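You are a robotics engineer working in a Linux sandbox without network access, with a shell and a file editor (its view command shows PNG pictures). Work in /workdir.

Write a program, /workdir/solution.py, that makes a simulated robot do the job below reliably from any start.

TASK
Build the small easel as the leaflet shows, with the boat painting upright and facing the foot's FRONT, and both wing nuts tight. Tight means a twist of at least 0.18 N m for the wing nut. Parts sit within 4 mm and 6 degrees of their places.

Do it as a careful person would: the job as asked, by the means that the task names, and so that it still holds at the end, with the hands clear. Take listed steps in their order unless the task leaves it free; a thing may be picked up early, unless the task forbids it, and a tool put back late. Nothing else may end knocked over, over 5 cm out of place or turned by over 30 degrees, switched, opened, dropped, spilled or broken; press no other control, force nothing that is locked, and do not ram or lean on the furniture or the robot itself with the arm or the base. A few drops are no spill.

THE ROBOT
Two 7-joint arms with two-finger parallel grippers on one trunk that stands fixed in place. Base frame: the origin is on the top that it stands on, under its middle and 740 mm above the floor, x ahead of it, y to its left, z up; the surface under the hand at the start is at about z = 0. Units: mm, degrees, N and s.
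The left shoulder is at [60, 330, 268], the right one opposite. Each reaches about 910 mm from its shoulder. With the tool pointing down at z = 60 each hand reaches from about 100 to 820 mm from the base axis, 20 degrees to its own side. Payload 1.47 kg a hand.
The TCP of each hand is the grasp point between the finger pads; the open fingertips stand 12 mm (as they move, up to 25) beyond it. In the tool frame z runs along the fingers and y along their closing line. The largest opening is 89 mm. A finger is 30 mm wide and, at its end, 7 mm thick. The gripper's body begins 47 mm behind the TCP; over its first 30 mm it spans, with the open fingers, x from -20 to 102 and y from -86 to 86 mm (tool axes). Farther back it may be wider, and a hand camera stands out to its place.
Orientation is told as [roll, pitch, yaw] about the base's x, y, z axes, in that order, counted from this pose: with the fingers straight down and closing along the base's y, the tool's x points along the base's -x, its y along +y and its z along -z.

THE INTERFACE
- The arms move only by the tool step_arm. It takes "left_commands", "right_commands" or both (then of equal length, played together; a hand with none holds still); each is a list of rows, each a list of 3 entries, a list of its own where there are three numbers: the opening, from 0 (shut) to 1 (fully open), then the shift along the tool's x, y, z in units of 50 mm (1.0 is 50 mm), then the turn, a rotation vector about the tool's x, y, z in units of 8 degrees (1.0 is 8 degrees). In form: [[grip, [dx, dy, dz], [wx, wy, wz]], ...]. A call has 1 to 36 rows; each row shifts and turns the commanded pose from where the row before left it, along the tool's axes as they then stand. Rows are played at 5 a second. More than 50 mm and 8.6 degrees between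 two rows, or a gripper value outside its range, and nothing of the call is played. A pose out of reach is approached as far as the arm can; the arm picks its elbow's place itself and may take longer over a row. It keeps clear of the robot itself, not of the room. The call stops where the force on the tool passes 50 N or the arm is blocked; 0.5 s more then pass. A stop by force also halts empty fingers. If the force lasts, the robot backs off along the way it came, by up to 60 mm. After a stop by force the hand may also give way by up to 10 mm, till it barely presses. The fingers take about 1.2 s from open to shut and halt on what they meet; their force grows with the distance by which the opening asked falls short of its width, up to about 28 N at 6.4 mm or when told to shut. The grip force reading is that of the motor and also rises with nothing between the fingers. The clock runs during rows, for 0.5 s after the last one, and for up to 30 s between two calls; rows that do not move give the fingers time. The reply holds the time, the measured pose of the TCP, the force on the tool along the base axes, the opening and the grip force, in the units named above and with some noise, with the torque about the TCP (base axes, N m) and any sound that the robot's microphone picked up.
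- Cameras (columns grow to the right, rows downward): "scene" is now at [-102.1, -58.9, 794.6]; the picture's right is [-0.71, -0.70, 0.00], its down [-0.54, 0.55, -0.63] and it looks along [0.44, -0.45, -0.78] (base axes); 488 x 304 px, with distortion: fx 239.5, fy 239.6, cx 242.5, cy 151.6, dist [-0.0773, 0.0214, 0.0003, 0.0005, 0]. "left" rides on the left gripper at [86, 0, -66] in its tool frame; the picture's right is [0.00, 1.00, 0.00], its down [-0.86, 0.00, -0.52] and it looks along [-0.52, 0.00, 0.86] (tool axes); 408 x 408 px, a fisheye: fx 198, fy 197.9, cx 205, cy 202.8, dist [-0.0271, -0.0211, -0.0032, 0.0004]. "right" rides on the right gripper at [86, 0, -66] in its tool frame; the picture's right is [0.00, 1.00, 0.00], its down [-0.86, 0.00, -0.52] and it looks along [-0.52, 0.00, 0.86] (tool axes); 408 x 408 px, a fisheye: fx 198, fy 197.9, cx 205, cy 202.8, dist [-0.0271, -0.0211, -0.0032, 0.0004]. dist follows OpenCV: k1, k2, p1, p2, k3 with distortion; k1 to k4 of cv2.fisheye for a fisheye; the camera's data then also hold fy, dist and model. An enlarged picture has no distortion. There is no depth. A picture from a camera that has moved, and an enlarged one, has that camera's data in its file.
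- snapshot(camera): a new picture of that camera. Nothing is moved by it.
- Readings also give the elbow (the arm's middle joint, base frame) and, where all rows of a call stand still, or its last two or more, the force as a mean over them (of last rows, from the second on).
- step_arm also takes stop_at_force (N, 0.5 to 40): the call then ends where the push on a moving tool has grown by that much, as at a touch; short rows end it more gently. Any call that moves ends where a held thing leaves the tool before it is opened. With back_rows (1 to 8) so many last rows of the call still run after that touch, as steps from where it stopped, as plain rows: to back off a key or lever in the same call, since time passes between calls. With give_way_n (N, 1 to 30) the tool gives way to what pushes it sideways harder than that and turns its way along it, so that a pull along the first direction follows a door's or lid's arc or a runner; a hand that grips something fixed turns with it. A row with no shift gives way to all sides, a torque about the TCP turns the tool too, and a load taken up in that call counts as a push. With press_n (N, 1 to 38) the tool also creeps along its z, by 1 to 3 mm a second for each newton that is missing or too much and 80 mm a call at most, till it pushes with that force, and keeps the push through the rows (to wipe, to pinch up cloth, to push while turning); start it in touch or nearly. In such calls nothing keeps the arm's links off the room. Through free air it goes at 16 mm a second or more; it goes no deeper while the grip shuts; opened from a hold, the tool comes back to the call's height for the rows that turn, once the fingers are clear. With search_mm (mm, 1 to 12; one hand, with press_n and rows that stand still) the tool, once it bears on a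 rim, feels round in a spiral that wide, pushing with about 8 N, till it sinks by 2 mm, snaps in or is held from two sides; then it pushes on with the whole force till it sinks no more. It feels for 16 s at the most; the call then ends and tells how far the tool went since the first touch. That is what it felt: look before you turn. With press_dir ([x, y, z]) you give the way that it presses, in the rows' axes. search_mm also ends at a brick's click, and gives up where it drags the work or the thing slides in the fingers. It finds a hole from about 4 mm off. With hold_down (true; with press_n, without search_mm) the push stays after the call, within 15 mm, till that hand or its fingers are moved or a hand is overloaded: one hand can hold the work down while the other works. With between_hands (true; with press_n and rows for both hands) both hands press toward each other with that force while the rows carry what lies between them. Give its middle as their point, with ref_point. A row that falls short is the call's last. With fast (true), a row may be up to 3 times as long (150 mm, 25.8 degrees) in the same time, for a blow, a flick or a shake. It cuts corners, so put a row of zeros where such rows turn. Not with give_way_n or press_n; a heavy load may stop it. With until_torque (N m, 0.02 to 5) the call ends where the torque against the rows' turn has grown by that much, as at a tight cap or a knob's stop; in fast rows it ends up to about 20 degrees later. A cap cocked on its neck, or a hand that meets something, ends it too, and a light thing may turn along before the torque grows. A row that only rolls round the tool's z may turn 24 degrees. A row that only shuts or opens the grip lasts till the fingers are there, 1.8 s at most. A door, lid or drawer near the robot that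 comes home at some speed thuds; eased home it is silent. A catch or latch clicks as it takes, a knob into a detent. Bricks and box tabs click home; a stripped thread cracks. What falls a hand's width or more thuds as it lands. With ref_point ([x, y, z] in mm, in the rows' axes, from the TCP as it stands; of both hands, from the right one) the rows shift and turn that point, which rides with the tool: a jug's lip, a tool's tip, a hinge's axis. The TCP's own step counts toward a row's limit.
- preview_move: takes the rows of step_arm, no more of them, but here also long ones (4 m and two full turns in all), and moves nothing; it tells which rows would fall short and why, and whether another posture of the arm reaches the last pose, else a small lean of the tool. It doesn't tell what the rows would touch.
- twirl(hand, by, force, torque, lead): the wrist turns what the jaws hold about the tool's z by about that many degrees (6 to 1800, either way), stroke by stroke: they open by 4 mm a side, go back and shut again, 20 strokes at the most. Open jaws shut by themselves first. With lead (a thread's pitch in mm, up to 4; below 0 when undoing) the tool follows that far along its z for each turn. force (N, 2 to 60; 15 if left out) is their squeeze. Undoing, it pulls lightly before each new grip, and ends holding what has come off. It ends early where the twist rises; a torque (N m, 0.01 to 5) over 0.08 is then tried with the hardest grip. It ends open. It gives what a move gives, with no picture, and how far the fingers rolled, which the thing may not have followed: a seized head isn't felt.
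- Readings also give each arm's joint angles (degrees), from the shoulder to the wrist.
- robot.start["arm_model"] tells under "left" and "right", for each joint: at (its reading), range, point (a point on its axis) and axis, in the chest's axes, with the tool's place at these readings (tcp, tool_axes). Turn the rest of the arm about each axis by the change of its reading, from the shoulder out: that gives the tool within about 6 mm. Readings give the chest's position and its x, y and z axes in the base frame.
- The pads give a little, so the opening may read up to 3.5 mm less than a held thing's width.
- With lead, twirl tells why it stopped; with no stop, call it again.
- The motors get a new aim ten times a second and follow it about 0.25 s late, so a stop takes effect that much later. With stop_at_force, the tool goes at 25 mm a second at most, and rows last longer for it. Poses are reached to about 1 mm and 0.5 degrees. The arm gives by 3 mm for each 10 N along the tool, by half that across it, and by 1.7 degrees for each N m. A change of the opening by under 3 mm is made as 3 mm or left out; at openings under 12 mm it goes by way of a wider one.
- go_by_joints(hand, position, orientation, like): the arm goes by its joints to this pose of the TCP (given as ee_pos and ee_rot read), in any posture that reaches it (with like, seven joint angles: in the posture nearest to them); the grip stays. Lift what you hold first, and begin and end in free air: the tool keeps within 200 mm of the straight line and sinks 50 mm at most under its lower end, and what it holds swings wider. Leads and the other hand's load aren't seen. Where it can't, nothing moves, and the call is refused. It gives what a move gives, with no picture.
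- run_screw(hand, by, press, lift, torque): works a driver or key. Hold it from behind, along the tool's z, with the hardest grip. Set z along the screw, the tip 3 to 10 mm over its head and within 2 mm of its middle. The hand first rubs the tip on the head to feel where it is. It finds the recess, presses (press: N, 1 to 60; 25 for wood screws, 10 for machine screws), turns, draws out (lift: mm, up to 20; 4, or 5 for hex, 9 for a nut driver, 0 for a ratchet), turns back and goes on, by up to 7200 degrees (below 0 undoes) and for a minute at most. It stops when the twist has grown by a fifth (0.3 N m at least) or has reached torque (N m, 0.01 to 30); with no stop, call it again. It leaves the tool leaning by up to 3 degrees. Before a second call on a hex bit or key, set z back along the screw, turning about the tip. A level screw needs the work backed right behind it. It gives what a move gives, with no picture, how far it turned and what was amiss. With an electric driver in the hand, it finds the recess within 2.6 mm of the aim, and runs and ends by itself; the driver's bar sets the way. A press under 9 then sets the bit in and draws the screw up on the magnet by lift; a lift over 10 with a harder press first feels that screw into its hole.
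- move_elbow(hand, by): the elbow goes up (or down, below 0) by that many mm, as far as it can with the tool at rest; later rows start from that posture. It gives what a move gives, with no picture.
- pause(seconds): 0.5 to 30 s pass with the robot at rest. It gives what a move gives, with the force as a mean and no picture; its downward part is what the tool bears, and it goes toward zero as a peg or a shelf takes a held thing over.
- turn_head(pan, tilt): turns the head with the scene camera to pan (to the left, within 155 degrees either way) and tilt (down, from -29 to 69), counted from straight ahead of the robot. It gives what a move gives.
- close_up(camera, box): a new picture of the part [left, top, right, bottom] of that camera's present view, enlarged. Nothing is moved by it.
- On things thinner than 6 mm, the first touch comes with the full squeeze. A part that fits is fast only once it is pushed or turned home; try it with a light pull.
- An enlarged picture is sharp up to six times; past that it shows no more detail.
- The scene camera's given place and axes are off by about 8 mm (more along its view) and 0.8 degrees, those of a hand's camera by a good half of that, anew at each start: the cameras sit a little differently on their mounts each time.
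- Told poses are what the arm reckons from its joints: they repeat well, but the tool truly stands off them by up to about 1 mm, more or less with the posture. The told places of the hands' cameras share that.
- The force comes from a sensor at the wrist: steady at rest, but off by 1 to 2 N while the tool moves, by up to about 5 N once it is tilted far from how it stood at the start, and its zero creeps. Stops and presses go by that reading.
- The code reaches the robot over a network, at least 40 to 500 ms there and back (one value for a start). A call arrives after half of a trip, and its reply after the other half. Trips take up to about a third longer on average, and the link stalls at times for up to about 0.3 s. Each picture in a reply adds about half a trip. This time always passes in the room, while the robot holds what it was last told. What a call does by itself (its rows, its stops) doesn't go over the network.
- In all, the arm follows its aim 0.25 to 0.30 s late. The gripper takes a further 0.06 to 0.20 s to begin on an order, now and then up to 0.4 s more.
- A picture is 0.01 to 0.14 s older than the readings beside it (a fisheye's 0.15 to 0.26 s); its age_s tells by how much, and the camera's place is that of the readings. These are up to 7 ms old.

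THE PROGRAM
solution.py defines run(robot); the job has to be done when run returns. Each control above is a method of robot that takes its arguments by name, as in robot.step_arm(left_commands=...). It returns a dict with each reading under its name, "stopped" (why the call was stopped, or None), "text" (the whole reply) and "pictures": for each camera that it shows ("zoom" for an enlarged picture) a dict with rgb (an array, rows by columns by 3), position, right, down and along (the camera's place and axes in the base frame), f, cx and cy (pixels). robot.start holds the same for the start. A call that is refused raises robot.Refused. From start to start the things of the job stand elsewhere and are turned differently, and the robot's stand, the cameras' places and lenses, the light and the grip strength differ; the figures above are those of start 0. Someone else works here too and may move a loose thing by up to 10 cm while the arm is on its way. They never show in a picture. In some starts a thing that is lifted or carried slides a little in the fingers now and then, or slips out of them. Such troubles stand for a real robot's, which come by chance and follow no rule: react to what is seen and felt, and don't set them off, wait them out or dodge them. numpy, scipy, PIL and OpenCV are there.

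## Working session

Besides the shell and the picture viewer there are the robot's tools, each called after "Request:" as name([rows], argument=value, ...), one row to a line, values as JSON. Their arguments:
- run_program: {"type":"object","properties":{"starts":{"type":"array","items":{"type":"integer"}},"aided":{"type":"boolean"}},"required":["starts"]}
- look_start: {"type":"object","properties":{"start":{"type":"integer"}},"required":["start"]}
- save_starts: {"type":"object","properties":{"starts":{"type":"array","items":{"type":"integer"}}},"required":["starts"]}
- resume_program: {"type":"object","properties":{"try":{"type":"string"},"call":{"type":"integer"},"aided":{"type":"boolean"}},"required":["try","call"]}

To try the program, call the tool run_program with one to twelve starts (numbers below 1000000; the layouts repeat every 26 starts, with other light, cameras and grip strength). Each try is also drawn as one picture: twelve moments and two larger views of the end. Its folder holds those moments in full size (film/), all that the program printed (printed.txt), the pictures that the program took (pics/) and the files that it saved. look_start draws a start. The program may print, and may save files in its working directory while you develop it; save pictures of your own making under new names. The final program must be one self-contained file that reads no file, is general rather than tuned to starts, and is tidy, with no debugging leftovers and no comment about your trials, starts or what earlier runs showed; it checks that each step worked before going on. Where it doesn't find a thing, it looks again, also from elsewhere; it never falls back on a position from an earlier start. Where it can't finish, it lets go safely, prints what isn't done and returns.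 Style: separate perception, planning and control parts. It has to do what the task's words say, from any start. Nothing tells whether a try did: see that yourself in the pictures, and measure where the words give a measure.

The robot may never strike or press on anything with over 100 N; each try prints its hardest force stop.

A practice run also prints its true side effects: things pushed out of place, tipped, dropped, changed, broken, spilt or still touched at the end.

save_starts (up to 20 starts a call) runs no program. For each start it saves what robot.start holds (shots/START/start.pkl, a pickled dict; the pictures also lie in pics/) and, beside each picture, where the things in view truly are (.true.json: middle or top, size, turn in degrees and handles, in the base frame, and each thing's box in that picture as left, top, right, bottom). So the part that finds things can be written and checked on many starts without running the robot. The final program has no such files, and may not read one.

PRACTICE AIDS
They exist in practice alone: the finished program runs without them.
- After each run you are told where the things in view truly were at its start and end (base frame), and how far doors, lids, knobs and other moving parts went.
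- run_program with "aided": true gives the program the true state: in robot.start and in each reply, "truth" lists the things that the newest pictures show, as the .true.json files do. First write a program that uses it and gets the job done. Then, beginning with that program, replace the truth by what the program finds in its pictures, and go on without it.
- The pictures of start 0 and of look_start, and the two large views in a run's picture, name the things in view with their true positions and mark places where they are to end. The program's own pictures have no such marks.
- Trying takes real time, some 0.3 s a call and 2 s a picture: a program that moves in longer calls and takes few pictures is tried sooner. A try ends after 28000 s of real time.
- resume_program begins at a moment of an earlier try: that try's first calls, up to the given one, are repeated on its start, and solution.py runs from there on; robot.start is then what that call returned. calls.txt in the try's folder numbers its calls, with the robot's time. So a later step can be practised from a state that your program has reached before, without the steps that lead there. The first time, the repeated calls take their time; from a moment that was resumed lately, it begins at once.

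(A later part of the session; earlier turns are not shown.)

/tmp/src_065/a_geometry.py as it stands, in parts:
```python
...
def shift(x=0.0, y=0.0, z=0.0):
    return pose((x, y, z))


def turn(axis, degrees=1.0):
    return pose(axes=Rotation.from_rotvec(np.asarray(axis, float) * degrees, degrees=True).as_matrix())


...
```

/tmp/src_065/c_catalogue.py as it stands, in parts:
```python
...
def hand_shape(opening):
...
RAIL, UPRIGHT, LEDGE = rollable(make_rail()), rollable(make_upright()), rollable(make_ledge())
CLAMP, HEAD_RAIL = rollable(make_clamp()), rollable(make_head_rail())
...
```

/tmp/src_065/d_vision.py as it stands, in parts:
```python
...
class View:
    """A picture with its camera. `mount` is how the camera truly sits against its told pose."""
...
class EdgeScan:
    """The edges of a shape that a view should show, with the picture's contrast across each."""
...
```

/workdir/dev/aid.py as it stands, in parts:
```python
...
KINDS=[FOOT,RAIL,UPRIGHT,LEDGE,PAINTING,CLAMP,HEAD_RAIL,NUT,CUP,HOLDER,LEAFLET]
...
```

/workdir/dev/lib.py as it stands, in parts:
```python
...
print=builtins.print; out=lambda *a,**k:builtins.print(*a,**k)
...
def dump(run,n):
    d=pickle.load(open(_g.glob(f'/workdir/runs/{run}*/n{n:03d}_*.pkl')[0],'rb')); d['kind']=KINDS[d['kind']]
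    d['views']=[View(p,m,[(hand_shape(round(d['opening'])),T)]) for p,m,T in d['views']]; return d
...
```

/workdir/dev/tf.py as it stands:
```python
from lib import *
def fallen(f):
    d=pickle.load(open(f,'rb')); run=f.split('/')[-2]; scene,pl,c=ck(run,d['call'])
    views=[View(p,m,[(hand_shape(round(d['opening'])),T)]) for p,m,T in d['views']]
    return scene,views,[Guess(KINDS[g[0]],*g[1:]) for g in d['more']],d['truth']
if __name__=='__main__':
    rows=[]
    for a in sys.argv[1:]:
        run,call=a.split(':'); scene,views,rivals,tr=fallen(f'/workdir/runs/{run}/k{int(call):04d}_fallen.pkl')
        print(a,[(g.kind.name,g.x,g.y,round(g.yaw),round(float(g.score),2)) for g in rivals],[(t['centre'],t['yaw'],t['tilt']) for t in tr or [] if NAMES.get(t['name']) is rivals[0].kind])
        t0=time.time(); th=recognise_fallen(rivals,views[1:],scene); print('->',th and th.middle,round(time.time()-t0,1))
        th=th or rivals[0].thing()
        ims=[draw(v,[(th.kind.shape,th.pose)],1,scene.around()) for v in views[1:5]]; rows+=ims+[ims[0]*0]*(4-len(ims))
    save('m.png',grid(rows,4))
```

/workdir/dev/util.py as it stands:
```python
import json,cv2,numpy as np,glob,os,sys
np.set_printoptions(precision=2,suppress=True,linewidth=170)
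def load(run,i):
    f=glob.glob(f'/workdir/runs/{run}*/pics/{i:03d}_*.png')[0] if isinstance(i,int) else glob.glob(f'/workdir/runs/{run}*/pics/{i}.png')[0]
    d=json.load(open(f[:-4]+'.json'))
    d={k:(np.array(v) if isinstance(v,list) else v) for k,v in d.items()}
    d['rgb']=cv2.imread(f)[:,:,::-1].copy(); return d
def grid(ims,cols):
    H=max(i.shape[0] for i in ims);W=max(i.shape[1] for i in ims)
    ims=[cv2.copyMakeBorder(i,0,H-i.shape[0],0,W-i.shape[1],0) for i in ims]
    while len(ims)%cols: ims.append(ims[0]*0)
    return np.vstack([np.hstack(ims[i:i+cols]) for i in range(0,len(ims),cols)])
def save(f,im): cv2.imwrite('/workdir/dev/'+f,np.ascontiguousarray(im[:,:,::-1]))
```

View /workdir/runs/067_start198/n043_sight.jpg

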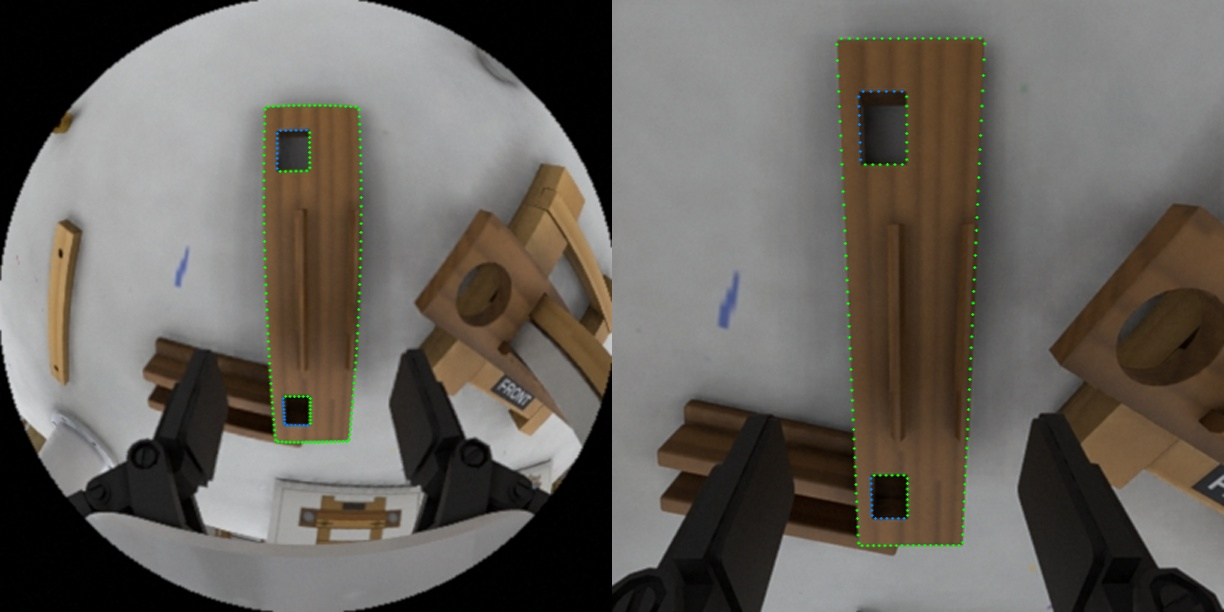

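```bash
cd /workdir/dev; cat src/d_vision.py; sed -n 63,190p src/b_shapes.py
```

```text
# ======================================================================================
# Perception, part 1: pictures, and fitting shapes to their edges
# ======================================================================================

class View:
    """A picture with its camera. `mount` is how the camera truly sits against its told pose."""

    def __init__(self, picture, mount=None, blockers=()):
        self.picture = picture
        self.rgb = picture['rgb']
        self.told = pose(picture['position'], np.c_[picture['right'], picture['down'], picture['along']])
        self.mount = np.eye(4) if mount is None else mount
        self.blockers = list(blockers)
        self.size = np.array(self.rgb.shape[1::-1])
        self.smooth = cv2.GaussianBlur(self.rgb.astype(np.float32), (0, 0), 0.7)

    @property
    def camera(self):
        return self.told @ self.mount

    def pixels(self, local):
        """Where points, given in the camera's frame, lie in the picture."""
        p = self.picture
        x, y, z = np.moveaxis(local, -1, 0)
        if p.get('model') == 'fisheye':
            r = np.hypot(x, y) + 1e-9
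            t = np.minimum(np.arctan2(r, z), 1.3)
            gain = t * np.polyval(np.r_[p['dist'][::-1], 1], t * t) / r
        else:
            gain = 1 / np.maximum(z, 1e-3)
            if 'dist' in p:
                r2 = np.minimum((x * x + y * y) * gain * gain, 2.5)
                gain = gain * (1 + p['dist'][0] * r2 + p['dist'][1] * r2 * r2)
        return np.stack([p['f'] * x * gain + p['cx'], p.get('fy', p['f']) * y * gain + p['cy']], -1)

    def project(self, points):
        return self.pixels(apply(inverse(self.camera), points))

    def within(self, pixels, border=3):
        inside = ((pixels > border) & (pixels < self.size - 1 - border)).all(-1)
        if self.picture.get('model') == 'fisheye':
            inside &= np.linalg.norm(pixels - self.size / 2, axis=-1) < self.size[0] / 2 - 6 - border
        return inside

    def clear(self, points, things=()):
        """Which points are hidden neither by the gripper nor by the (shape, pose) pairs."""
        seen = np.ones(len(points), bool)
        for shape, T in self.blockers + list(things):
            back = inverse(T)
            seen[seen] = ~shape.hides(apply(back, points[seen]), apply(back, self.camera[:3, 3]))
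        return seen

    def sample(self, pixels):
        flat = np.clip(pixels, -9, 9999).astype(np.float32).reshape(len(pixels), -1, 2)
        values = cv2.remap(self.smooth, flat[..., 0], flat[..., 1], cv2.INTER_LINEAR, borderMode=cv2.BORDER_REPLICATE)
        return values.reshape(pixels.shape[:-1] + (3,))


def tones(rgb):
    """Lightness, red against blue, and green against both, on a scale that the exposure does not change."""
    return np.log(rgb + 12) @ np.array([[1 / 3, 1, -0.5], [1 / 3, 0, 1], [1 / 3, -1, -0.5]], np.float32)


def warmth(tone):
    """From 0 to 1, how much a colour is that of wood or brass and not that of the grey table."""
    return np.clip((tone[..., 1] - 0.17) / 0.24, 0, 1)


def white_balance(rgb):
    """The gains that take the colour cast out of a camera's pictures, from one whose lighter half is mostly grey."""
    pixels = rgb.reshape(-1, 3).astype(float)
    light = pixels[pixels.sum(1) >= np.percentile(pixels.sum(1), 60)] + 1
    return 1 / np.median(light / light.mean(1, keepdims=True), 0)


class EdgeScan:
    """The edges of a shape that a view should show, with the picture's contrast across each."""

    STEPS = 2

    def __init__(self, view, shape, T, pivot, reach, others=()):
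        edges = shape.edges
        to_camera = inverse(view.camera) @ T
        eye = inverse(to_camera)[:3, 3]
        sight = unit(eye - edges[:, :3])
        first, second = np.sum(edges[:, 6:9] * sight, 1), np.sum(edges[:, 9:12] * sight, 1)
        kind = edges[:, 12]
        grazing = np.select([kind == Shape.ROUND, kind == Shape.RIDGE], [0, 0.06], 0)
        best, worst = np.maximum(first, second), np.minimum(first, second)
        outline = (best > grazing) & (worst < grazing) & np.isin(kind, (Shape.RIDGE, Shape.ROUND))
        keep = outline | ((worst > grazing) & (kind != Shape.ROUND))
        keep &= np.abs(np.sum(edges[:, 3:6] * sight, 1)) < 0.97
        local = apply(to_camera, edges[:, :3])
        keep &= (local[:, 2] > 5) & view.within(view.pixels(local))
        keep[keep] = ~shape.hides(edges[keep, :3], eye)
        keep[keep] = view.clear(apply(T, edges[keep, :3]), others)
        self.view, self.count = view, int(keep.sum())
        if not self.count:
            return
        edges, local, self.outline = edges[keep], local[keep], outline[keep]
        self.points, self.pixels = edges[:, :3], view.pixels(local)
        slope = np.stack([view.pixels(local + 0.01 * axis) - self.pixels for axis in np.eye(3)], -1) / 0.01
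        along = unit(np.einsum('nij,nj->ni', slope, edges[:, 3:6] @ to_camera[:3, :3].T))
        normals = np.c_[-along[:, 1], along[:, 0]]
        across = np.einsum('ni,nij->nj', normals, slope)
        outward = np.sum(across * ((edges[:, 6:9] + edges[:, 9:12]) @ to_camera[:3, :3].T), 1)
        flip = np.where(outward < 0, -1.0, 1.0)[:, None]
        self.normals, self.scale = normals * flip, np.linalg.norm(across, axis=1)
        across = unit(across * flip) @ (inverse(pivot) @ view.camera)[:3, :3].T
        self.jacobian = np.c_[across, np.radians(np.cross(apply(inverse(pivot) @ T, self.points), across))]
        self._read(along, int(np.clip(np.ceil(reach * np.median(self.scale)), 3, 70)))
        self.warm = edges[:, 13] > 0
        sides = np.where(self.outline[:, None], self.inner, np.minimum(self.inner, self.outer))
        self.contrast *= np.where(self.warm[:, None], 0.15 + 0.85 * sides, 1)

    def _read(self, along, half):
        k = self.STEPS
        offsets = np.arange(-(half + 2) * k, (half + 2) * k + 1) / k
        lines = self.pixels[:, None] + offsets[:, None] * self.normals[:, None]
        colours = sum(self.view.sample(lines + side * along[:, None]) for side in (-1.5, 0, 1.5)) / 3
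        profile = tones(colours)
        self.steepness = np.linalg.norm(colours[:, 3 * k:-k] - colours[:, k:-3 * k], axis=2)
        self.offsets = offsets[2 * k:-2 * k]
        self.inner, self.outer = warmth(profile[:, :-4 * k]), warmth(profile[:, 4 * k:])
        change = profile[:, 3 * k:-k] - profile[:, k:-3 * k]
        self.contrast = np.linalg.norm(change, axis=2) * self.view.within(lines[:, 2 * k:-2 * k], 1)

    def votes(self, twists, blur):
        """How well the picture bears out each small motion of the shape."""
        merit = np.clip((self.contrast - 0.02) / 0.16, 0, 1)
        merit += 0.7 * (self.outline & self.warm)[:, None] * np.clip(self.inner - self.outer, 0, 1)
        width = max(blur * np.median(self.scale) * self.STEPS, 1)
        merit = cv2.dilate(merit.astype(np.float32), np.ones((1, int(width) | 1), np.uint8))
        merit = cv2.GaussianBlur(merit, (int(4 * width) | 1, 1), 0.7 * width)
        merit[:, [0, -1]] = 0
        moved = (twists @ (self.jacobian * self.scale[:, None] * self.STEPS).T).round().astype(int)
        columns = np.clip(moved + merit.shape[1] // 2, 0, merit.shape[1] - 1)
        return merit[np.arange(self.count), columns].sum(1)

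    def nearest(self, spread):
        """For each point the likeliest edge: how many mm off it lies, and how far to trust it."""
        c = self.contrast
        peak = np.zeros_like(c, bool)
        peak[:, 1:-1] = (c[:, 1:-1] >= c[:, :-2]) & (c[:, 1:-1] > c[:, 2:])
        width = np.maximum(spread * self.scale, 1.2)[:, None]
        merit = peak * np.clip(c - 0.02, 0, 0.25) * np.exp(-0.5 * (self.offsets / width) ** 2)
        rows, best = np.arange(self.count), np.clip(merit.argmax(1), 2, c.shape[1] - 3)
        trust = np.clip((c[rows, best] - 0.025) / 0.07, 0, 1) * (merit.max(1) > 1e-4)
        best += np.argmax([self.steepness[rows, best + d] for d in (-1, 0, 1)], 0) - 1
        before, at, after = (self.steepness[rows, best + d] for d in (-1, 0, 1))
        fine = np.clip(0.5 * (before - after) / np.minimum(before - 2 * at + after, -1e-9), -1, 1)
        return (self.offsets[best] + fine / self.STEPS) / self.scale, trust


@dataclass
class Fit:
    """A fitted pose; `support` is the share of the outline in view that the pictures bear out, `merit` how sharply."""

    pose: np.ndarray
    support: float = 0.0
    merit: float = 0.0
    points: int = 0
    information: np.ndarray = None


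def fit_shape(shape, guess, views, spread, pivot=None, others=()):
    """Fit a shape's pose to the views.

    `spread` tells how far off the guess may be: three shifts and three turns in the axes of
    `pivot`, which is by default the shape's middle with the base's axes.
    """
    pivot = pose(apply(guess, shape.middle)) if pivot is None else pivot
    spread = np.asarray(spread, float)
    levers = np.linalg.norm(np.cross(apply(inverse(pivot) @ guess, shape.corners)[:, None], np.eye(3)), axis=2).max(0)
    sway = np.hypot(spread[:3].max(), 0.7 * np.max(np.radians(spread[3:]) * levers))
    twist = np.zeros(6)
    chance = np.random.default_rng(0)

    def scans(reach):
        moved = pivot @ twist_pose(twist)
        found = [EdgeScan(view, shape, moved @ inverse(pivot) @ guess, pose(moved[:3, 3], pivot[:3, :3]), reach, others)
                 for view in views]
        return [scan for scan in found if scan.count]

    share = 1.0
    while sway * share > 0.5:
        trials = chance.normal(size=(700, 6)) * spread * share
        trials[0] = 0
        found = scans(3 * sway * share)
        if not found:
            return Fit(guess)
        votes = sum(scan.votes(trials, 0.22 * sway * share) for scan in found) / sum(scan.count for scan in found)
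        twist += trials[np.argmax(votes - 0.003 * np.sum(((twist + trials) / spread) ** 2, 1))]
        share *= 0.45
    for width in (1.2, 0.8, 0.6, 0.45, 0.45):
        found = scans(2.5 * width)
        if not found:
            return Fit(guess)
        misses, trust = np.concatenate([scan.nearest(width) for scan in found], 1)
        scale, outline, jacobian = (np.concatenate([getattr(scan, name) for scan in found])
                                    for name in ('scale', 'outline', 'jacobian'))
        noise = np.hypot(0.5, 0.9 / scale)
        weight = trust / (1 + (misses / np.maximum(width, 0.8 / scale)) ** 2) ** 2 / noise ** 2
        weight *= min(1, 100 / len(scale))
        # Blur makes a whole outline look wider or narrower, which must not be taken for distance.
        swell = 0.4 * outline / scale
        shared = weight * swell / np.sqrt(1 + weight @ swell ** 2)
        weighted = jacobian.T * weight - np.outer(jacobian.T @ shared, shared)
        information = weighted @ jacobian
        twist += np.linalg.solve(information + np.diag(spread ** -2), weighted @ misses - twist / spread ** 2)
    agrees = (np.abs(misses) < np.maximum(0.7, 1.2 / scale)) & (trust > 0.2)
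    return Fit(pivot @ twist_pose(twist) @ inverse(pivot) @ guess,
               agrees[outline].sum() / max(outline.sum(), 12), np.mean(trust / (1 + (2 * misses / noise) ** 2)),
               int(agrees.sum()), information)


def calibrate(shape, guess, groups):
    """How the hand's camera sits on its mount, from groups of views of one thing; and the thing's pose."""
    pivot = pose(apply(guess, shape.middle))
    arm_error = np.diag([0.3] * 3 + [0.1] * 3) ** 2
    state = np.zeros(12)

    def unpack(values):
        return twist_pose(values[:6]), pivot @ twist_pose(values[6:]) @ inverse(pivot) @ guess

    def misses(values):
        mount, T = unpack(values)
        parts = [values[:6] / [4, 4, 4, 0.6, 0.6, 0.6], [(T[2, 3] / 0.7)], T[2, :2] / 0.003]
        for view, fit, weight in fits:
            seen = view.camera @ inverse(view.told @ mount) @ T
            parts.append(weight @ pose_twist(inverse(pivot) @ seen @ inverse(fit.pose) @ pivot))
        return np.concatenate(parts)

    for spread in ([7, 7, 5, 0.6, 0.6, 2], [2, 2, 2, 0.5, 0.5, 0.5], [0.9, 0.9, 0.9, 0.3, 0.3, 0.3]):
        mount, T = unpack(state)
        fits = []
        for views in groups:
            for view in views:
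                view.mount = mount
            fit = fit_shape(shape, T, views, spread, pivot)
            if fit.support > 0.55:
                doubt = np.linalg.inv(fit.information + 1e-3 * np.eye(6)) + arm_error
                fits.append((views[0], fit, np.linalg.cholesky(np.linalg.inv(doubt)).T))
        state = least_squares(misses, state, loss='soft_l1').x
    print('calib', len(fits), state.round(2), np.abs(misses(state)[9:]).reshape(-1, 6).max(1).round(1), [round(f.support, 2) for _, f, _ in fits])  # DEV
    return unpack(state) if len(fits) >= 3 else None
class Shape:
    """Convex solids, with points along their edges for matching against pictures.

    A row of `edges` holds a point, its tangent, the normals of the two faces that meet
    there, its kind, and whether it is of a warm colour, as `warm` stood when it was added.
    """

    RIDGE, GROOVE, ROUND, PRINT = range(4)

    def __init__(self, spacing=2.5, warm=True):
        self.spacing, self.warm = spacing, warm
        self.edges = np.zeros((0, 14))
        self.solids = []
        self.planes = []
        self.boxes = Boxes.of([])

    @classmethod
    def of(cls, boxes):
        shape = cls()
        for frame, half in zip(boxes.frames, boxes.halves + boxes.radii[:, None]):
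            shape.add_solid(box_corners(np.c_[-half, half]), frame)
        return shape

    def add_solid(self, corners, frame=np.eye(4)):
        self.boxes += Boxes.of(np.c_[np.min(corners, 0), np.max(corners, 0)], frame)
        corners = apply(frame, corners)
        self.solids.append(corners)
        self.planes.append(np.unique(ConvexHull(corners).equations.round(5), axis=0))
        return self

    def add_line(self, a, b, first, second, kind=RIDGE):
        a, b = np.asarray(a, float), np.asarray(b, float)
        length = np.linalg.norm(b - a)
        count = int(np.clip(length / self.spacing, min(length / 1.5, 6), 45))
        if length > 2.5:
            inset = min(1.5, length / 4) / length
            points = a + np.linspace(inset, 1 - inset, count)[:, None] * (b - a)
            rest = np.r_[unit(b - a), unit(first), unit(second), kind, self.warm and kind != self.PRINT]
            self.edges = np.vstack([self.edges, np.c_[points, np.tile(rest, (count, 1))]])
        return self

    def add_blocks(self, blocks, holes=()):
        """The union of the boxes in `blocks`, less the boxes in `holes`."""
        cuts = [np.unique([b[k] for b in list(blocks) + list(holes)]) for k in range(3)]
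        middles = np.stack(np.meshgrid(*[(c[1:] + c[:-1]) / 2 for c in cuts], indexing='ij'), -1)

        def within(boxes):
            return sum(((middles > b[:, 0]) & (middles < b[:, 1])).all(-1) for b in boxes) > 0

        filled = np.pad(within(blocks) & ~np.bool_(within(holes)), 1)
        for k in range(3):
            i, j = (k + 1) % 3, (k + 2) % 3
            cells = filled.transpose(i, j, k)
            for a, b in itertools.product(range(len(cuts[i])), range(len(cuts[j]))):
                around = [tuple(cells[a:a + 2, b:b + 2, c + 1].ravel()) for c in range(len(cuts[k]) - 1)]
                for quarters, run in itertools.groupby(enumerate(around), key=lambda item: item[1]):
                    if sum(quarters) % 2:
                        run = [c for c, _ in run]
                        ridge = sum(quarters) == 1
                        odd = quarters.index(ridge)
                        sign = 1 if ridge else -1
                        ends = np.zeros((2, 3))
                        ends[:, i], ends[:, j], ends[:, k] = cuts[i][a], cuts[j][b], cuts[k][[run[0], run[-1] + 1]]
                        self.add_line(*ends, np.eye(3)[i] * sign * (1 - odd // 2 * 2),
                                      np.eye(3)[j] * sign * (1 - odd % 2 * 2), self.RIDGE if ridge else self.GROOVE)
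        for b in blocks:
            self.add_solid(box_corners(b))
        return self

    def add_circle(self, radius, z, facing, outward=1, x=0.0, y=0.0):
        """The rim where a level face (facing up: 1, down: -1) meets a round wall."""
        count = int(np.clip(radius * 5, 16, 48))
        radial = ring(1, 0, count=count)
        rows = np.c_[ring(radius, z, x, y, count), np.cross(Z, radial), np.tile(Z * facing, (count, 1)),
                     radial * outward, np.tile([self.RIDGE, self.warm], (count, 1))]
        self.edges = np.vstack([self.edges, rows])
        return self

    def add_cylinder(self, radius, z0, z1, rims=(-1, 1)):
        sides = ring(1, 0, count=24)
        half = turn(Z, 7.5)
        for side in sides:
            self.add_line(side * radius + Z * z0, side * radius + Z * z1,
                          apply(half, side), apply(inverse(half), side), self.ROUND)
        for facing in rims:
            self.add_circle(radius, z1 if facing > 0 else z0, facing)
        return self.add_solid(np.vstack([ring(radius, z, count=12) for z in (z0, z1)]))

    def add_hull(self, corners):
        hull = ConvexHull(corners)
        normals = hull.equations[:, :3]
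        for face, neighbours in enumerate(hull.neighbors):
            for k, other in enumerate(neighbours):
                if other > face and normals[face] @ normals[other] < 0.99:
                    self.add_line(*hull.points[np.delete(hull.simplices[face], k)], normals[face], normals[other])
        return self.add_solid(corners)

    def add_print(self, corners, normal):
        for a, b in zip(corners, np.roll(corners, -1, 0)):
            self.add_line(a, b, normal, normal, self.PRINT)
        return self

    def drop_edges(self, unwanted):
        self.edges = self.edges[~unwanted(*self.edges[:, :3].T)]
        return self

    @property
    def corners(self):
        return np.vstack(self.solids)

    @property
    def middle(self):
        return (self.corners.min(0) + self.corners.max(0)) / 2

    def hides(self, points, eye):
        """Which of the points lie behind a solid as seen from the eye (all in the shape's frame)."""
        hidden = np.zeros(len(points), bool)
        rays = eye - points
        for planes in self.planes:
            height = points @ planes[:, :3].T + planes[:, 3] + 0.15
            rate = rays @ planes[:, :3].T
            crossing = -height / np.where(np.abs(rate) < 1e-9, 1e-9, rate)
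            enter = np.where(rate < -1e-9, crossing, 0).max(1)
            leave = np.where(rate > -1e-9, crossing, 1).min(1)
            hidden |= enter < leave
        return hidden
```

```bash
cd /workdir/dev; cat > t1.py <<'E'
from lib import *
import glob,re
from multiprocessing import Pool
FLIP={CLAMP:shift(z=30)@turn(Y,180),LEDGE:shift(z=12)@turn(Y,180)}
def evidence(kind,T,views):
    out=[]
    for v in views:
        sc=EdgeScan(v,kind.shape,T,T,1.5)
        if not sc.count: continue
        p=sc.points; f=(p[:,2]<8.1)&(np.abs(p[:,0])<40.1)&(np.abs(p[:,1])<22) if kind is CLAMP else (p[:,2]>11.9)&(np.abs(p[:,0])<85.1)&(np.abs(p[:,1]+16.5)<3.1)
        f&=~sc.outline|True
        if f.sum()<15: continue
        near=np.abs(sc.offsets)<=np.maximum(0.6*sc.scale,1)[:,None]
        c=(sc.contrast*near).max(1)[f]
        out.append((int(f.sum()),)+tuple(np.percentile(c,[25,50,75]).round(3)))
    return out
def job(f):
    d=pickle.load(open(f,'rb')); kind=KINDS[d['kind']]
    if kind not in FLIP: return None
    views=[View(p,m,[(hand_shape(round(d['opening'])),T)]) for p,m,T in d['views']]
    T=d['fit']
    if len(views)<2 or T[2,3]>40 or abs(T[2,2])<.7: return None
    if (kind is CLAMP)==(T[2,2]>0): T=T@FLIP[kind]
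    e=evidence(kind,T,views[1:])
    return f.split('/')[-2]+' '+os.path.basename(f)[:4],kind.name,round(d['fit'][2,2],2),e
if __name__=='__main__':
    fs=sorted(glob.glob('/workdir/runs/06[0-7]_*/n*_sight.pkl'))
    with Pool(2) as p: R=[r for r in p.map(job,fs) if r and r[3]]
    pickle.dump(R,open('/tmp/R.pkl','wb'))
    for name in ('canvas clamp','ledge'):
        L=sorted((r for r in R if r[1]==name),key=lambda r:r[3][0][2]); print(name,len(L))
        for r in L[:6]+L[len(L)//2:len(L)//2+1]+L[-6:]: print('  ',r[0],r[2],[float(x) for x in r[3][0]])
E
time python t1.py
```

```text
canvas clamp 62
   065_start181 n003 0.99 [229.0, 0.019, 0.025, 0.036]
   065_start181 n005 0.99 [229.0, 0.019, 0.025, 0.037]
   065_start182 n036 1.0 [229.0, 0.02, 0.027, 0.049]
   064_start178 n037 1.0 [197.0, 0.022, 0.028, 0.051]
   064_start180 n005 1.0 [229.0, 0.02, 0.028, 0.039]
   065_start191 n035 1.0 [229.0, 0.023, 0.028, 0.052]
   064_start164 n039 1.0 [229.0, 0.027, 0.035, 0.047]
   065_start192 n040 1.0 [197.0, 0.032, 0.044, 0.065]
   064_start175 n004 1.0 [197.0, 0.029, 0.046, 0.069]
   065_start192 n001 1.0 [197.0, 0.034, 0.046, 0.07]
   064_start175 n042 1.0 [197.0, 0.031, 0.047, 0.074]
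   065_start188 n043 1.0 [197.0, 0.037, 0.049, 0.075]
   067_start198 n043 0.99 [173.0, 0.12, 0.146, 0.245]
ledge 113
   063_start160 n001 -0.98 [200.0, 0.03, 0.038, 0.044]
   065_start187 n004 1.0 [249.0, 0.063, 0.077, 0.113]
   067_start197 n007 1.0 [232.0, 0.07, 0.09, 0.112]
   064_start164 n026 1.0 [240.0, 0.069, 0.094, 0.115]
   064_start171 n007 1.0 [249.0, 0.08, 0.102, 0.137]
   064_start178 n001 1.0 [176.0, 0.08, 0.104, 0.16]
   067_start185 n026 1.0 [209.0, 0.116, 0.15, 0.203]
   067_start200 n023 1.0 [179.0, 0.218, 0.279, 0.318]
   067_start193 n001 1.0 [195.0, 0.233, 0.296, 0.4]
   065_start191 n019 1.0 [197.0, 0.289, 0.325, 0.388]
   064_start179 n019 1.0 [183.0, 0.27, 0.328, 0.415]
   064_start172 n028 1.0 [148.0, 0.238, 0.343, 0.401]
   067_start194 n031 1.0 [194.0, 0.313, 0.36, 0.408]
real	0m2.240s
user	0m2.236s
sys	0m1.068s
```

```bash
cd /workdir/dev; f(){ grep -v '^    \[\|stroke\|tighten\|socket\|hold#\|^final\|confirm\|^Setback' ../runs/067_start$1/log.txt | cut -c1-170; }; f 181 | grep -v 'sight#.*sup \(1.00\|0.9\)' | awk '/\[440\]/,/\[746\]/' | grep -v 'sup 0.[67]' | head -70; echo; f 202 | grep -v 'sight#.*sup \(1.00\|0.9\)' | awk '/\[424\]/,/\[1125\]/' | cut -c1-250| head -100
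```

```text
[440] sight#50 wing nut sup 0.00 n 0 [-0. -0.  0.  0.  0.  0.]
[440] SETBACK the wing nut is not where it was None [252.1  36.1  92. ] 36.0
doubtful wing nut 0.0
       wing nut sup 0.96 merit 0.623 low 1.6 [172.  -4.  12.] [ 0. -0.  1.]
       wing nut sup 0.94 merit 0.607 low 1.5 [172.  -4.  12.] [ 0. -0.  1.]
       wing nut sup 0.96 merit 0.605 low 1.6 [172.  -4.  12.] [ 0. -0.  1.]
       wing nut sup 0.94 merit 0.621 low 1.5 [172.  -4.  12.] [0. 0. 1.]
       wing nut sup 0.94 merit 0.611 low 1.5 [172.  -4.  12.] [ 0. -0.  1.]
       wing nut sup 0.94 merit 0.624 low 1.5 [172.  -4.  12.] [0. 0. 1.]
[472] fallen wing nut 0.76 2 (array([172.,  -4.,  11.]), array([0., 0., 1.]))
[495] plan wing nut 0.0 1.01 26 [ 61.  18.   0. 119.  -0.  44.  42.] [  9.   5.   0.  99.   0.  76. -81.]
[510] closed 4.0 [-0.6  0.5 -0.2] [ 0.48 -0.61 -0.13  0.02 -0.1  -0.14]
[522] SLID#54 wing nut sup 0.94 n 68 [-0.13  0.95  3.37  0.09  0.2  -0.13]
[527] down [ 0.21  0.98 -0.04  0.31  0.09 -0.02] [-0.7  0.4  5.4] [-0.01 -0.09  0.03]
[612] plan wing nut 0.0 1.44 26 [ 71. -10.   0. 153.  -0.  37.  33.] [ 25.  -6.   0. 111.   0.  75. -85.]
[628] closed 4.0 [-0.2  0.3 -0.1] [-0.27  0.11 -0.04 -0.09  0.11 -0.54]
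[630] SETBACK the arm was stopped on its way: stopped (right hand): the held thing left the tool; the commanded pose is now the measured one stopped (right hand): the hel
       wing nut sup 0.82 merit 0.512 low 1.1 [262.  13.   8.] [ 0.    0.86 -0.51]
       wing nut sup 0.82 merit 0.509 low 1.1 [262.  13.   8.] [ 0.    0.86 -0.51]
       wing nut sup 0.82 merit 0.503 low 1.1 [262.  13.   8.] [ 0.    0.86 -0.51]
       wing nut sup 0.82 merit 0.497 low 1.1 [262.  13.   8.] [ 0.    0.86 -0.51]
       wing nut sup 0.80 merit 0.481 low 1.1 [262.  13.   8.] [ 0.    0.86 -0.51]
       wing nut sup 0.82 merit 0.515 low 1.1 [262.  13.   8.] [ 0.    0.86 -0.51]
       wing nut sup 0.83 merit 0.513 low 1.1 [262.  13.   8.] [ 0.    0.86 -0.51]
       wing nut sup 0.82 merit 0.512 low 1.1 [262.  13.   8.] [ 0.    0.86 -0.51]
       wing nut sup 0.82 merit 0.512 low 1.1 [262.  13.   8.] [ 0.    0.86 -0.51]
       wing nut sup 0.82 merit 0.507 low 1.1 [262.  13.   8.] [ 0.    0.86 -0.51]
       wing nut sup 0.82 merit 0.491 low 1.1 [262.  13.   8.] [ 0.    0.86 -0.51]
       wing nut sup 0.82 merit 0.490 low 1.1 [262.  13.   8.] [ 0.    0.86 -0.51]
[661] fallen wing nut 0.82 3 (array([262.,  13.,   7.]), array([ 0.  ,  0.86, -0.51]))
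[680] SETBACK the arm has no way to fit the wing nut None [ 558.1 -374.4  336.8] 88.8
[711] SETBACK the arm has no way to fit the wing nut None [ 556.2 -373.5  337.1] 88.8
[746] SETBACK the arm has no way to fit the wing nut None [ 556.8 -374.   336.6] 88.8

[424] sight#49 wing nut sup 0.00 n 0 [0. 0. 0. 0. 0. 0.]
[424] SETBACK the wing nut is not where it was None [339.5  63.6  91.8] 36.0
doubtful wing nut 0.0
       wing nut sup 0.98 merit 0.633 low 0.4 [390. 136.  11.] [ 0. -0.  1.]
       wing nut sup 0.98 merit 0.631 low 0.4 [390. 136.  11.] [-0.  0.  1.]
       wing nut sup 0.98 merit 0.639 low 0.4 [390. 136.  11.] [ 0. -0.  1.]
       wing nut sup 0.98 merit 0.640 low 0.4 [390. 136.  11.] [-0.  0.  1.]
[460] fallen wing nut 0.56 3 (array([390., 136.,  11.]), array([-0.,  0.,  1.]))
[477] plan wing nut 0.0 0.4 26 [ 55.  28.   0. 102.   0.  49. -37.] [ 14.  -6.   0. 111.  -0.  75. -93.]
[493] closed 4.1 [0.8 1.7 0.8] [-0.3  -0.18  0.07 -0.1   0.01 -0.03]
[495] SETBACK the arm was stopped on its way: stopped (right hand): the held thing left the tool; the commanded pose is now the measured one stopped (right hand): the hel
[526] fallen wing nut 0.61 3 None
[541] fallen wing nut 0.18 2 None
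[546] fallen wing nut 0.1 0 None
[572] fallen wing nut 0.67 3 None
[579] fallen wing nut 0.16 0 None
[583] fallen wing nut 0.14 0 None
[618] fallen wing nut 0.68 3 None
[636] plan wing nut 0.0 1.0 26 [ 50.  30.   0. 100.  -0.  50.  29.] [ -0.   8.   0.  95.  -0.  77. -88.]
[651] closed 4.1 [0.9 1.2 0.2] [ 0.01 -0.4   0.07 -0.11  0.21 -0.41]
resync 1.07 0.25
[670] down [ 0.12 -1.38  0.06 -0.3   0.29  0.3 ] [0.5 1.5 5.7] [-0.15  0.17  0.02]
[673] SLID#56 wing nut sup 0.96 n 59 [-0.1  -0.25 -0.09  0.04  1.16  0.3 ]
[755] sight#57 wing nut sup 0.86 n 262 [  0.04  -0.26  -0.04   0.     0.01 -13.42]
[755] SETBACK no loose wing nut is in sight None [ 580.4 -331.2  291.4] 46.1
[785] fallen wing nut 0.64 3 None
[801] fallen wing nut 0.16 2 None
[815] fallen wing nut 0.15 2 None
[824] fallen wing nut 0.1 1 None
[851] fallen wing nut 0.68 3 None
[862] fallen wing nut 0.39 1 None
[872] fallen wing nut 0.14 1 None
[908] fallen wing nut 0.7 3 None
[926] SETBACK no loose wing nut is in sight None [ 573.6 -455.4  339.3] 88.8
[961] fallen wing nut 0.6 3 None
[976] fallen wing nut 0.2 2 None
[983] fallen wing nut 0.12 0 None
[985] SETBACK the arm was stopped on its way: stopped (right hand): the force on the tool passed its limit at 50 N (the readings are from after the stop); the commanded p
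[1015] fallen wing nut 0.64 3 None
[1031] fallen wing nut 0.18 2 None
[1036] fallen wing nut 0.1 0 None
[1062] fallen wing nut 0.67 3 None
[1069] fallen wing nut 0.16 0 None
[1073] fallen wing nut 0.14 0 None
[1107] fallen wing nut 0.68 3 None
[1125] SETBACK no loose wing nut is in sight None [ 572.4 -455.7  338.6] 88.8
```

View /workdir/runs/067_start202/film.png

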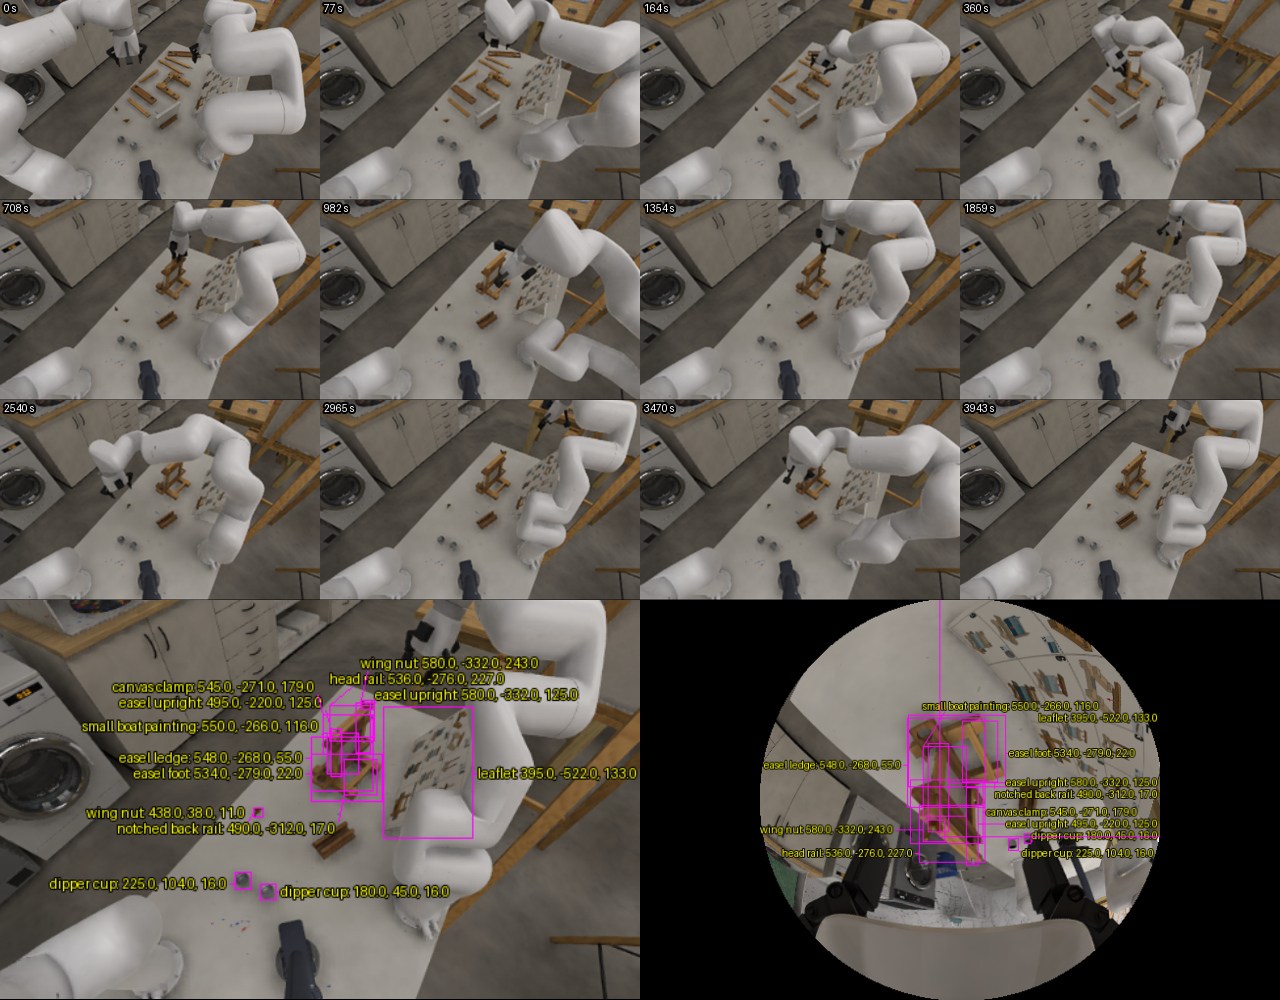

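```bash
cd /workdir/dev; python tf.py 067_start202:526 067_start202:572 067_start202:541 | cut -c1-300; grep -n 'force on the tool passed\|blocked' ../runs/067_start202/log.txt | grep SETBACK | sed 's/stopped.*\[/ [/' 
```

```text
067_start202:526 [('wing nut', np.float64(438.0), np.float64(38.0), 143, 0.61), ('wing nut', np.float64(435.0), np.float64(35.0), 286, 0.44), ('wing nut', np.float64(435.0), np.float64(35.0), 286, 0.44), ('wing nut', np.float64(432.0), np.float64(38.0), 333, 0.44), ('wing nut', np.float64(435.0), np
-> None 13.5
067_start202:572 [('wing nut', np.float64(438.0), np.float64(38.0), 143, 0.67), ('wing nut', np.float64(432.0), np.float64(38.0), 333, 0.47), ('wing nut', np.float64(432.0), np.float64(38.0), 333, 0.47), ('wing nut', np.float64(435.0), np.float64(38.0), 310, 0.47), ('wing nut', np.float64(432.0), np
-> None 12.9
067_start202:541 [('wing nut', np.float64(846.0), np.float64(-577.0), 167, 0.18), ('wing nut', np.float64(840.0), np.float64(-571.0), 24, 0.18), ('wing nut', np.float64(846.0), np.float64(-577.0), 167, 0.17), ('wing nut', np.float64(846.0), np.float64(-577.0), 167, 0.17), ('wing nut', np.float64(846
-> None 9.1
198:[985] SETBACK the arm was  [ 278.6 -729.7  351. ] 88.8
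261:[1535] SETBACK the arm was  [ 225.8 -682.3  290. ] 88.8
269:[1650] SETBACK the arm was  [ 332.1 -740.   293.2] 88.8
273:[1702] SETBACK the arm was  [ 489.2 -846.9  324.3] 88.8
```

View /workdir/dev/m.png

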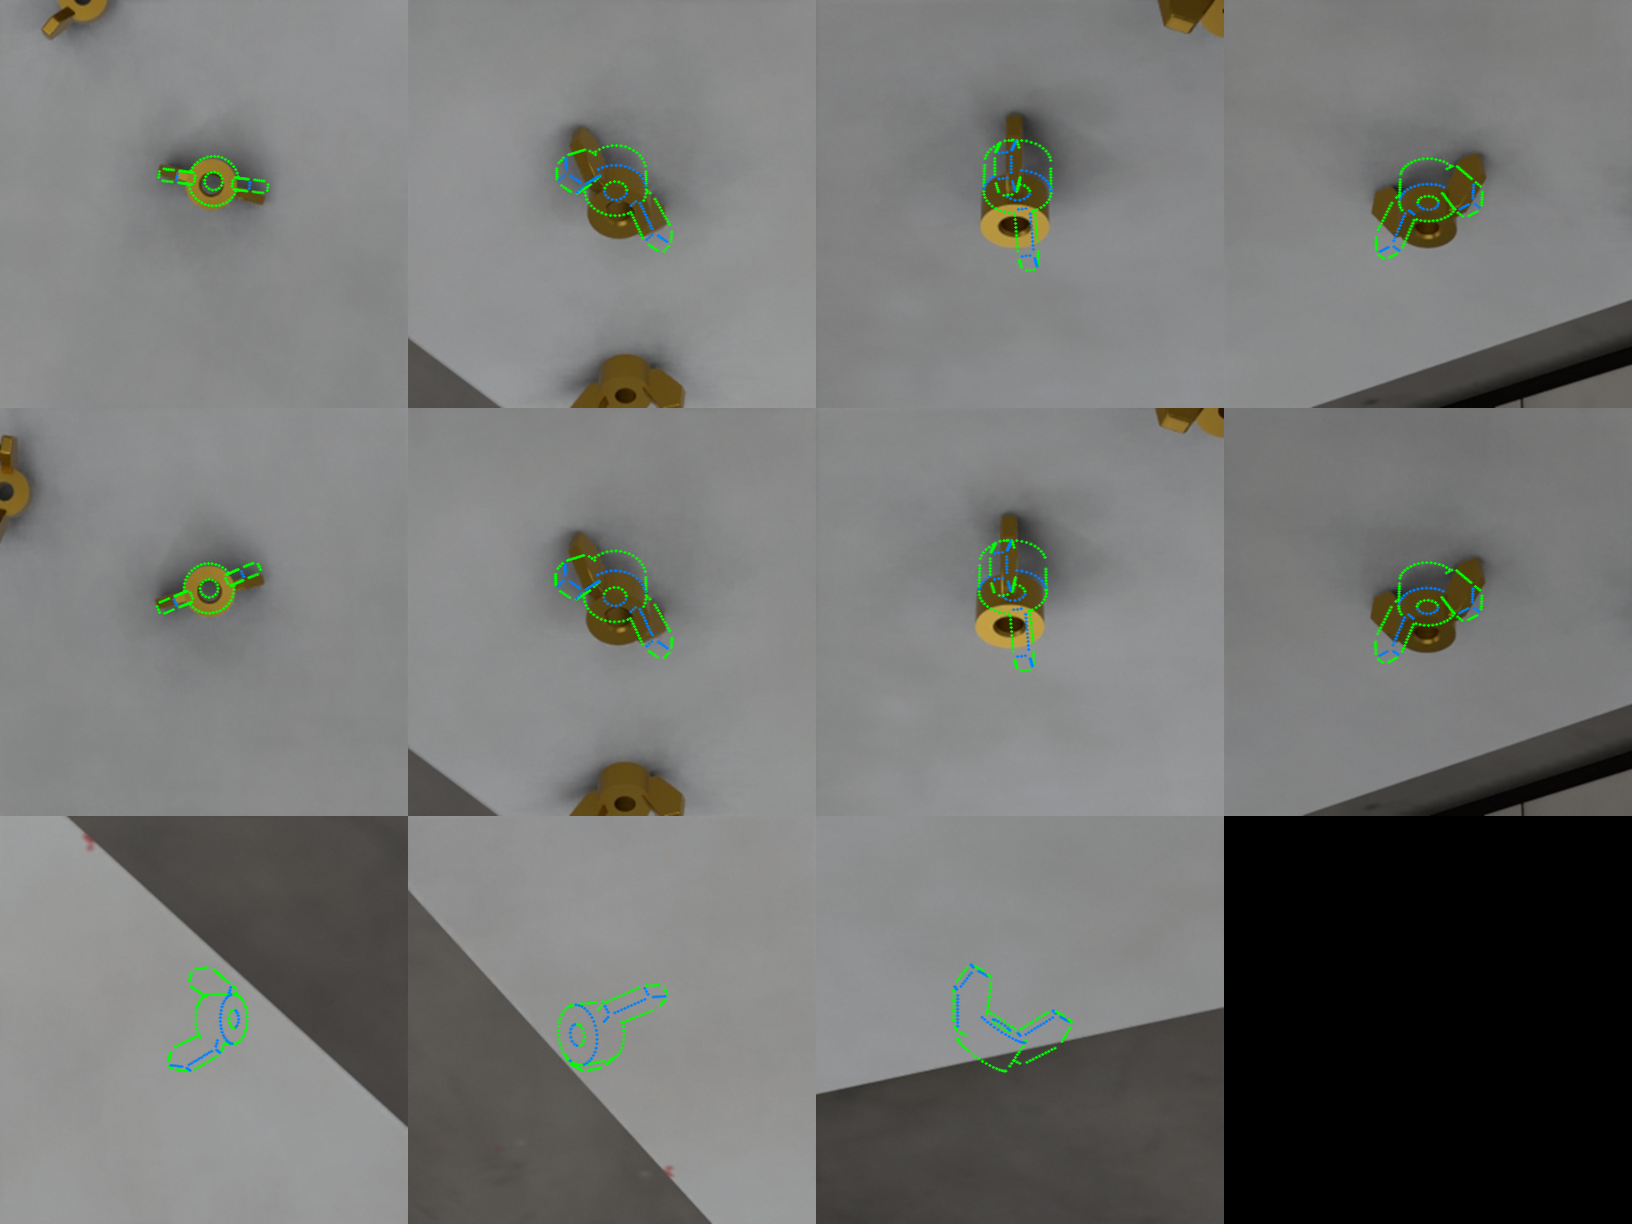

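```bash
cd /workdir/dev; sed -n '975,987p;1528,1537p;1640,1652p;1696,1703p' ../runs/067_start202/calls.txt | tr '\n' ';'; cat > t1.py <<'E'
from lib import *
import glob,json
fs=sorted(glob.glob('/workdir/runs/067_start202/pics/*_right.json'),key=lambda f:int(os.path.basename(f).split('_')[0]))
ims=[]
for f in fs:
    j=json.load(open(f))
    if j['position'][1]<-560 and j['position'][0]<560: print(os.path.basename(f),j['position'],j['along']); ims.append(cv2.imread(f[:-4]+'png')[:,:,::-1])
ims=[cv2.resize(i,None,fx=1.3,fy=1.3) for i in ims[:1]+ims[-2:]]
sc=cv2.imread('/workdir/runs/067_start202/film/00_0s.png')[:,:,::-1]
save('m.png',grid(ims+[sc],2))
E
python t1.py
```

```text
975 1847.6 s pause;976 1848.0 s close_up;977 1858.7 s go_by_joints;978 1861.0 s go_by_joints;979 1862.5 s go_by_joints;980 1865.0 s go_by_joints;981 1866.3 s pause;982 1866.7 s snapshot;983 1867.3 s close_up;984 1871.8 s go_by_joints;985 1873.1 s go_by_joints;986 1874.5 s pause;987 1876.5 s step_arm;1528 2952.8 s pause;1529 2953.2 s close_up;1530 2964.6 s go_by_joints;1531 2966.5 s go_by_joints;1532 2967.9 s pause;1533 2968.3 s snapshot;1534 2968.9 s close_up;1535 2972.3 s go_by_joints;1536 2973.7 s pause;1537 2975.7 s step_arm;1640 3190.4 s go_by_joints;1641 3192.9 s go_by_joints;1642 3194.8 s go_by_joints;1643 3196.2 s pause;1644 3196.6 s snapshot;1645 3197.1 s close_up;1646 3199.4 s step_arm;1647 3201.2 s go_by_joints;1648 3202.6 s pause;1649 3203.0 s close_up;1650 3209.0 s go_by_joints;1651 3210.4 s pause;1652 3211.5 s step_arm;1696 3291.6 s go_by_joints;1697 3294.3 s go_by_joints;1698 3297.1 s go_by_joints;1699 3298.4 s pause;1700 3298.9 s close_up;1701 3307.7 s go_by_joints;1702 3309.8 s go_by_joints;1703 3311.2 s pause;598_right.json [539.8, -846.6, 445.2] [-0.2575, -0.0014, -0.9663]
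632_right.json [436.1, -789.8, 444.2] [-0.2302, 0.1315, -0.9642]
637_right.json [420.7, -783.3, 444.5] [-0.2218, 0.1298, -0.9664]
641_right.json [475.3, -790.2, 450.6] [-0.0024, 0.0008, -1.0]
920_right.json [526.5, -839.5, 444.2] [-0.2269, 0.1314, -0.965]
929_right.json [397.1, -800.0, 459.8] [-0.0004, 0.0009, -1.0]
939_right.json [520.9, -745.4, 450.6] [0.0005, 0.0032, -1.0]
1048_right.json [278.3, -579.7, 444.4] [-0.2286, -0.1331, -0.9644]
1102_right.json [542.5, -847.3, 445.0] [-0.258, 0.0004, -0.9662]
1135_right.json [440.0, -792.0, 444.6] [-0.225, 0.1293, -0.9657]
1139_right.json [424.5, -787.2, 444.5] [-0.2243, 0.1291, -0.9659]
1143_right.json [475.6, -791.4, 450.1] [-0.0046, 0.003, -1.0]
1307_right.json [527.2, -837.5, 444.4] [-0.2303, 0.1327, -0.9641]
1311_right.json [506.8, -854.9, 444.5] [-0.2303, 0.1329, -0.964]
1320_right.json [521.2, -745.5, 449.8] [-0.0066, 0.001, -1.0]
1429_right.json [274.7, -580.0, 444.5] [-0.2245, -0.1307, -0.9656]
1471_right.json [174.0, -695.9, 444.7] [-0.0016, 0.2602, -0.9655]
1475_right.json [167.9, -696.9, 444.6] [-0.0014, 0.2604, -0.9654]
1481_right.json [546.9, -877.8, 460.3] [0.0025, 0.0012, -1.0]
1608_right.json [149.4, -693.6, 460.0] [0.0034, 0.0009, -1.0]
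1720_right.json [386.0, -746.8, 444.3] [-0.2272, 0.1304, -0.965]
1830_right.json [542.2, -846.9, 444.0] [-0.2573, -0.0003, -0.9663]
1864_right.json [440.4, -791.1, 444.4] [-0.2263, 0.1266, -0.9658]
1869_right.json [424.2, -786.4, 444.5] [-0.2261, 0.1268, -0.9658]
1873_right.json [474.9, -790.5, 450.4] [-0.0006, -0.0022, -1.0]
2035_right.json [527.0, -836.3, 444.7] [-0.2273, 0.1304, -0.9651]
2040_right.json [502.5, -856.4, 444.4] [-0.2272, 0.1301, -0.9651]
2051_right.json [521.1, -745.7, 449.8] [-0.0029, 0.002, -1.0]
```

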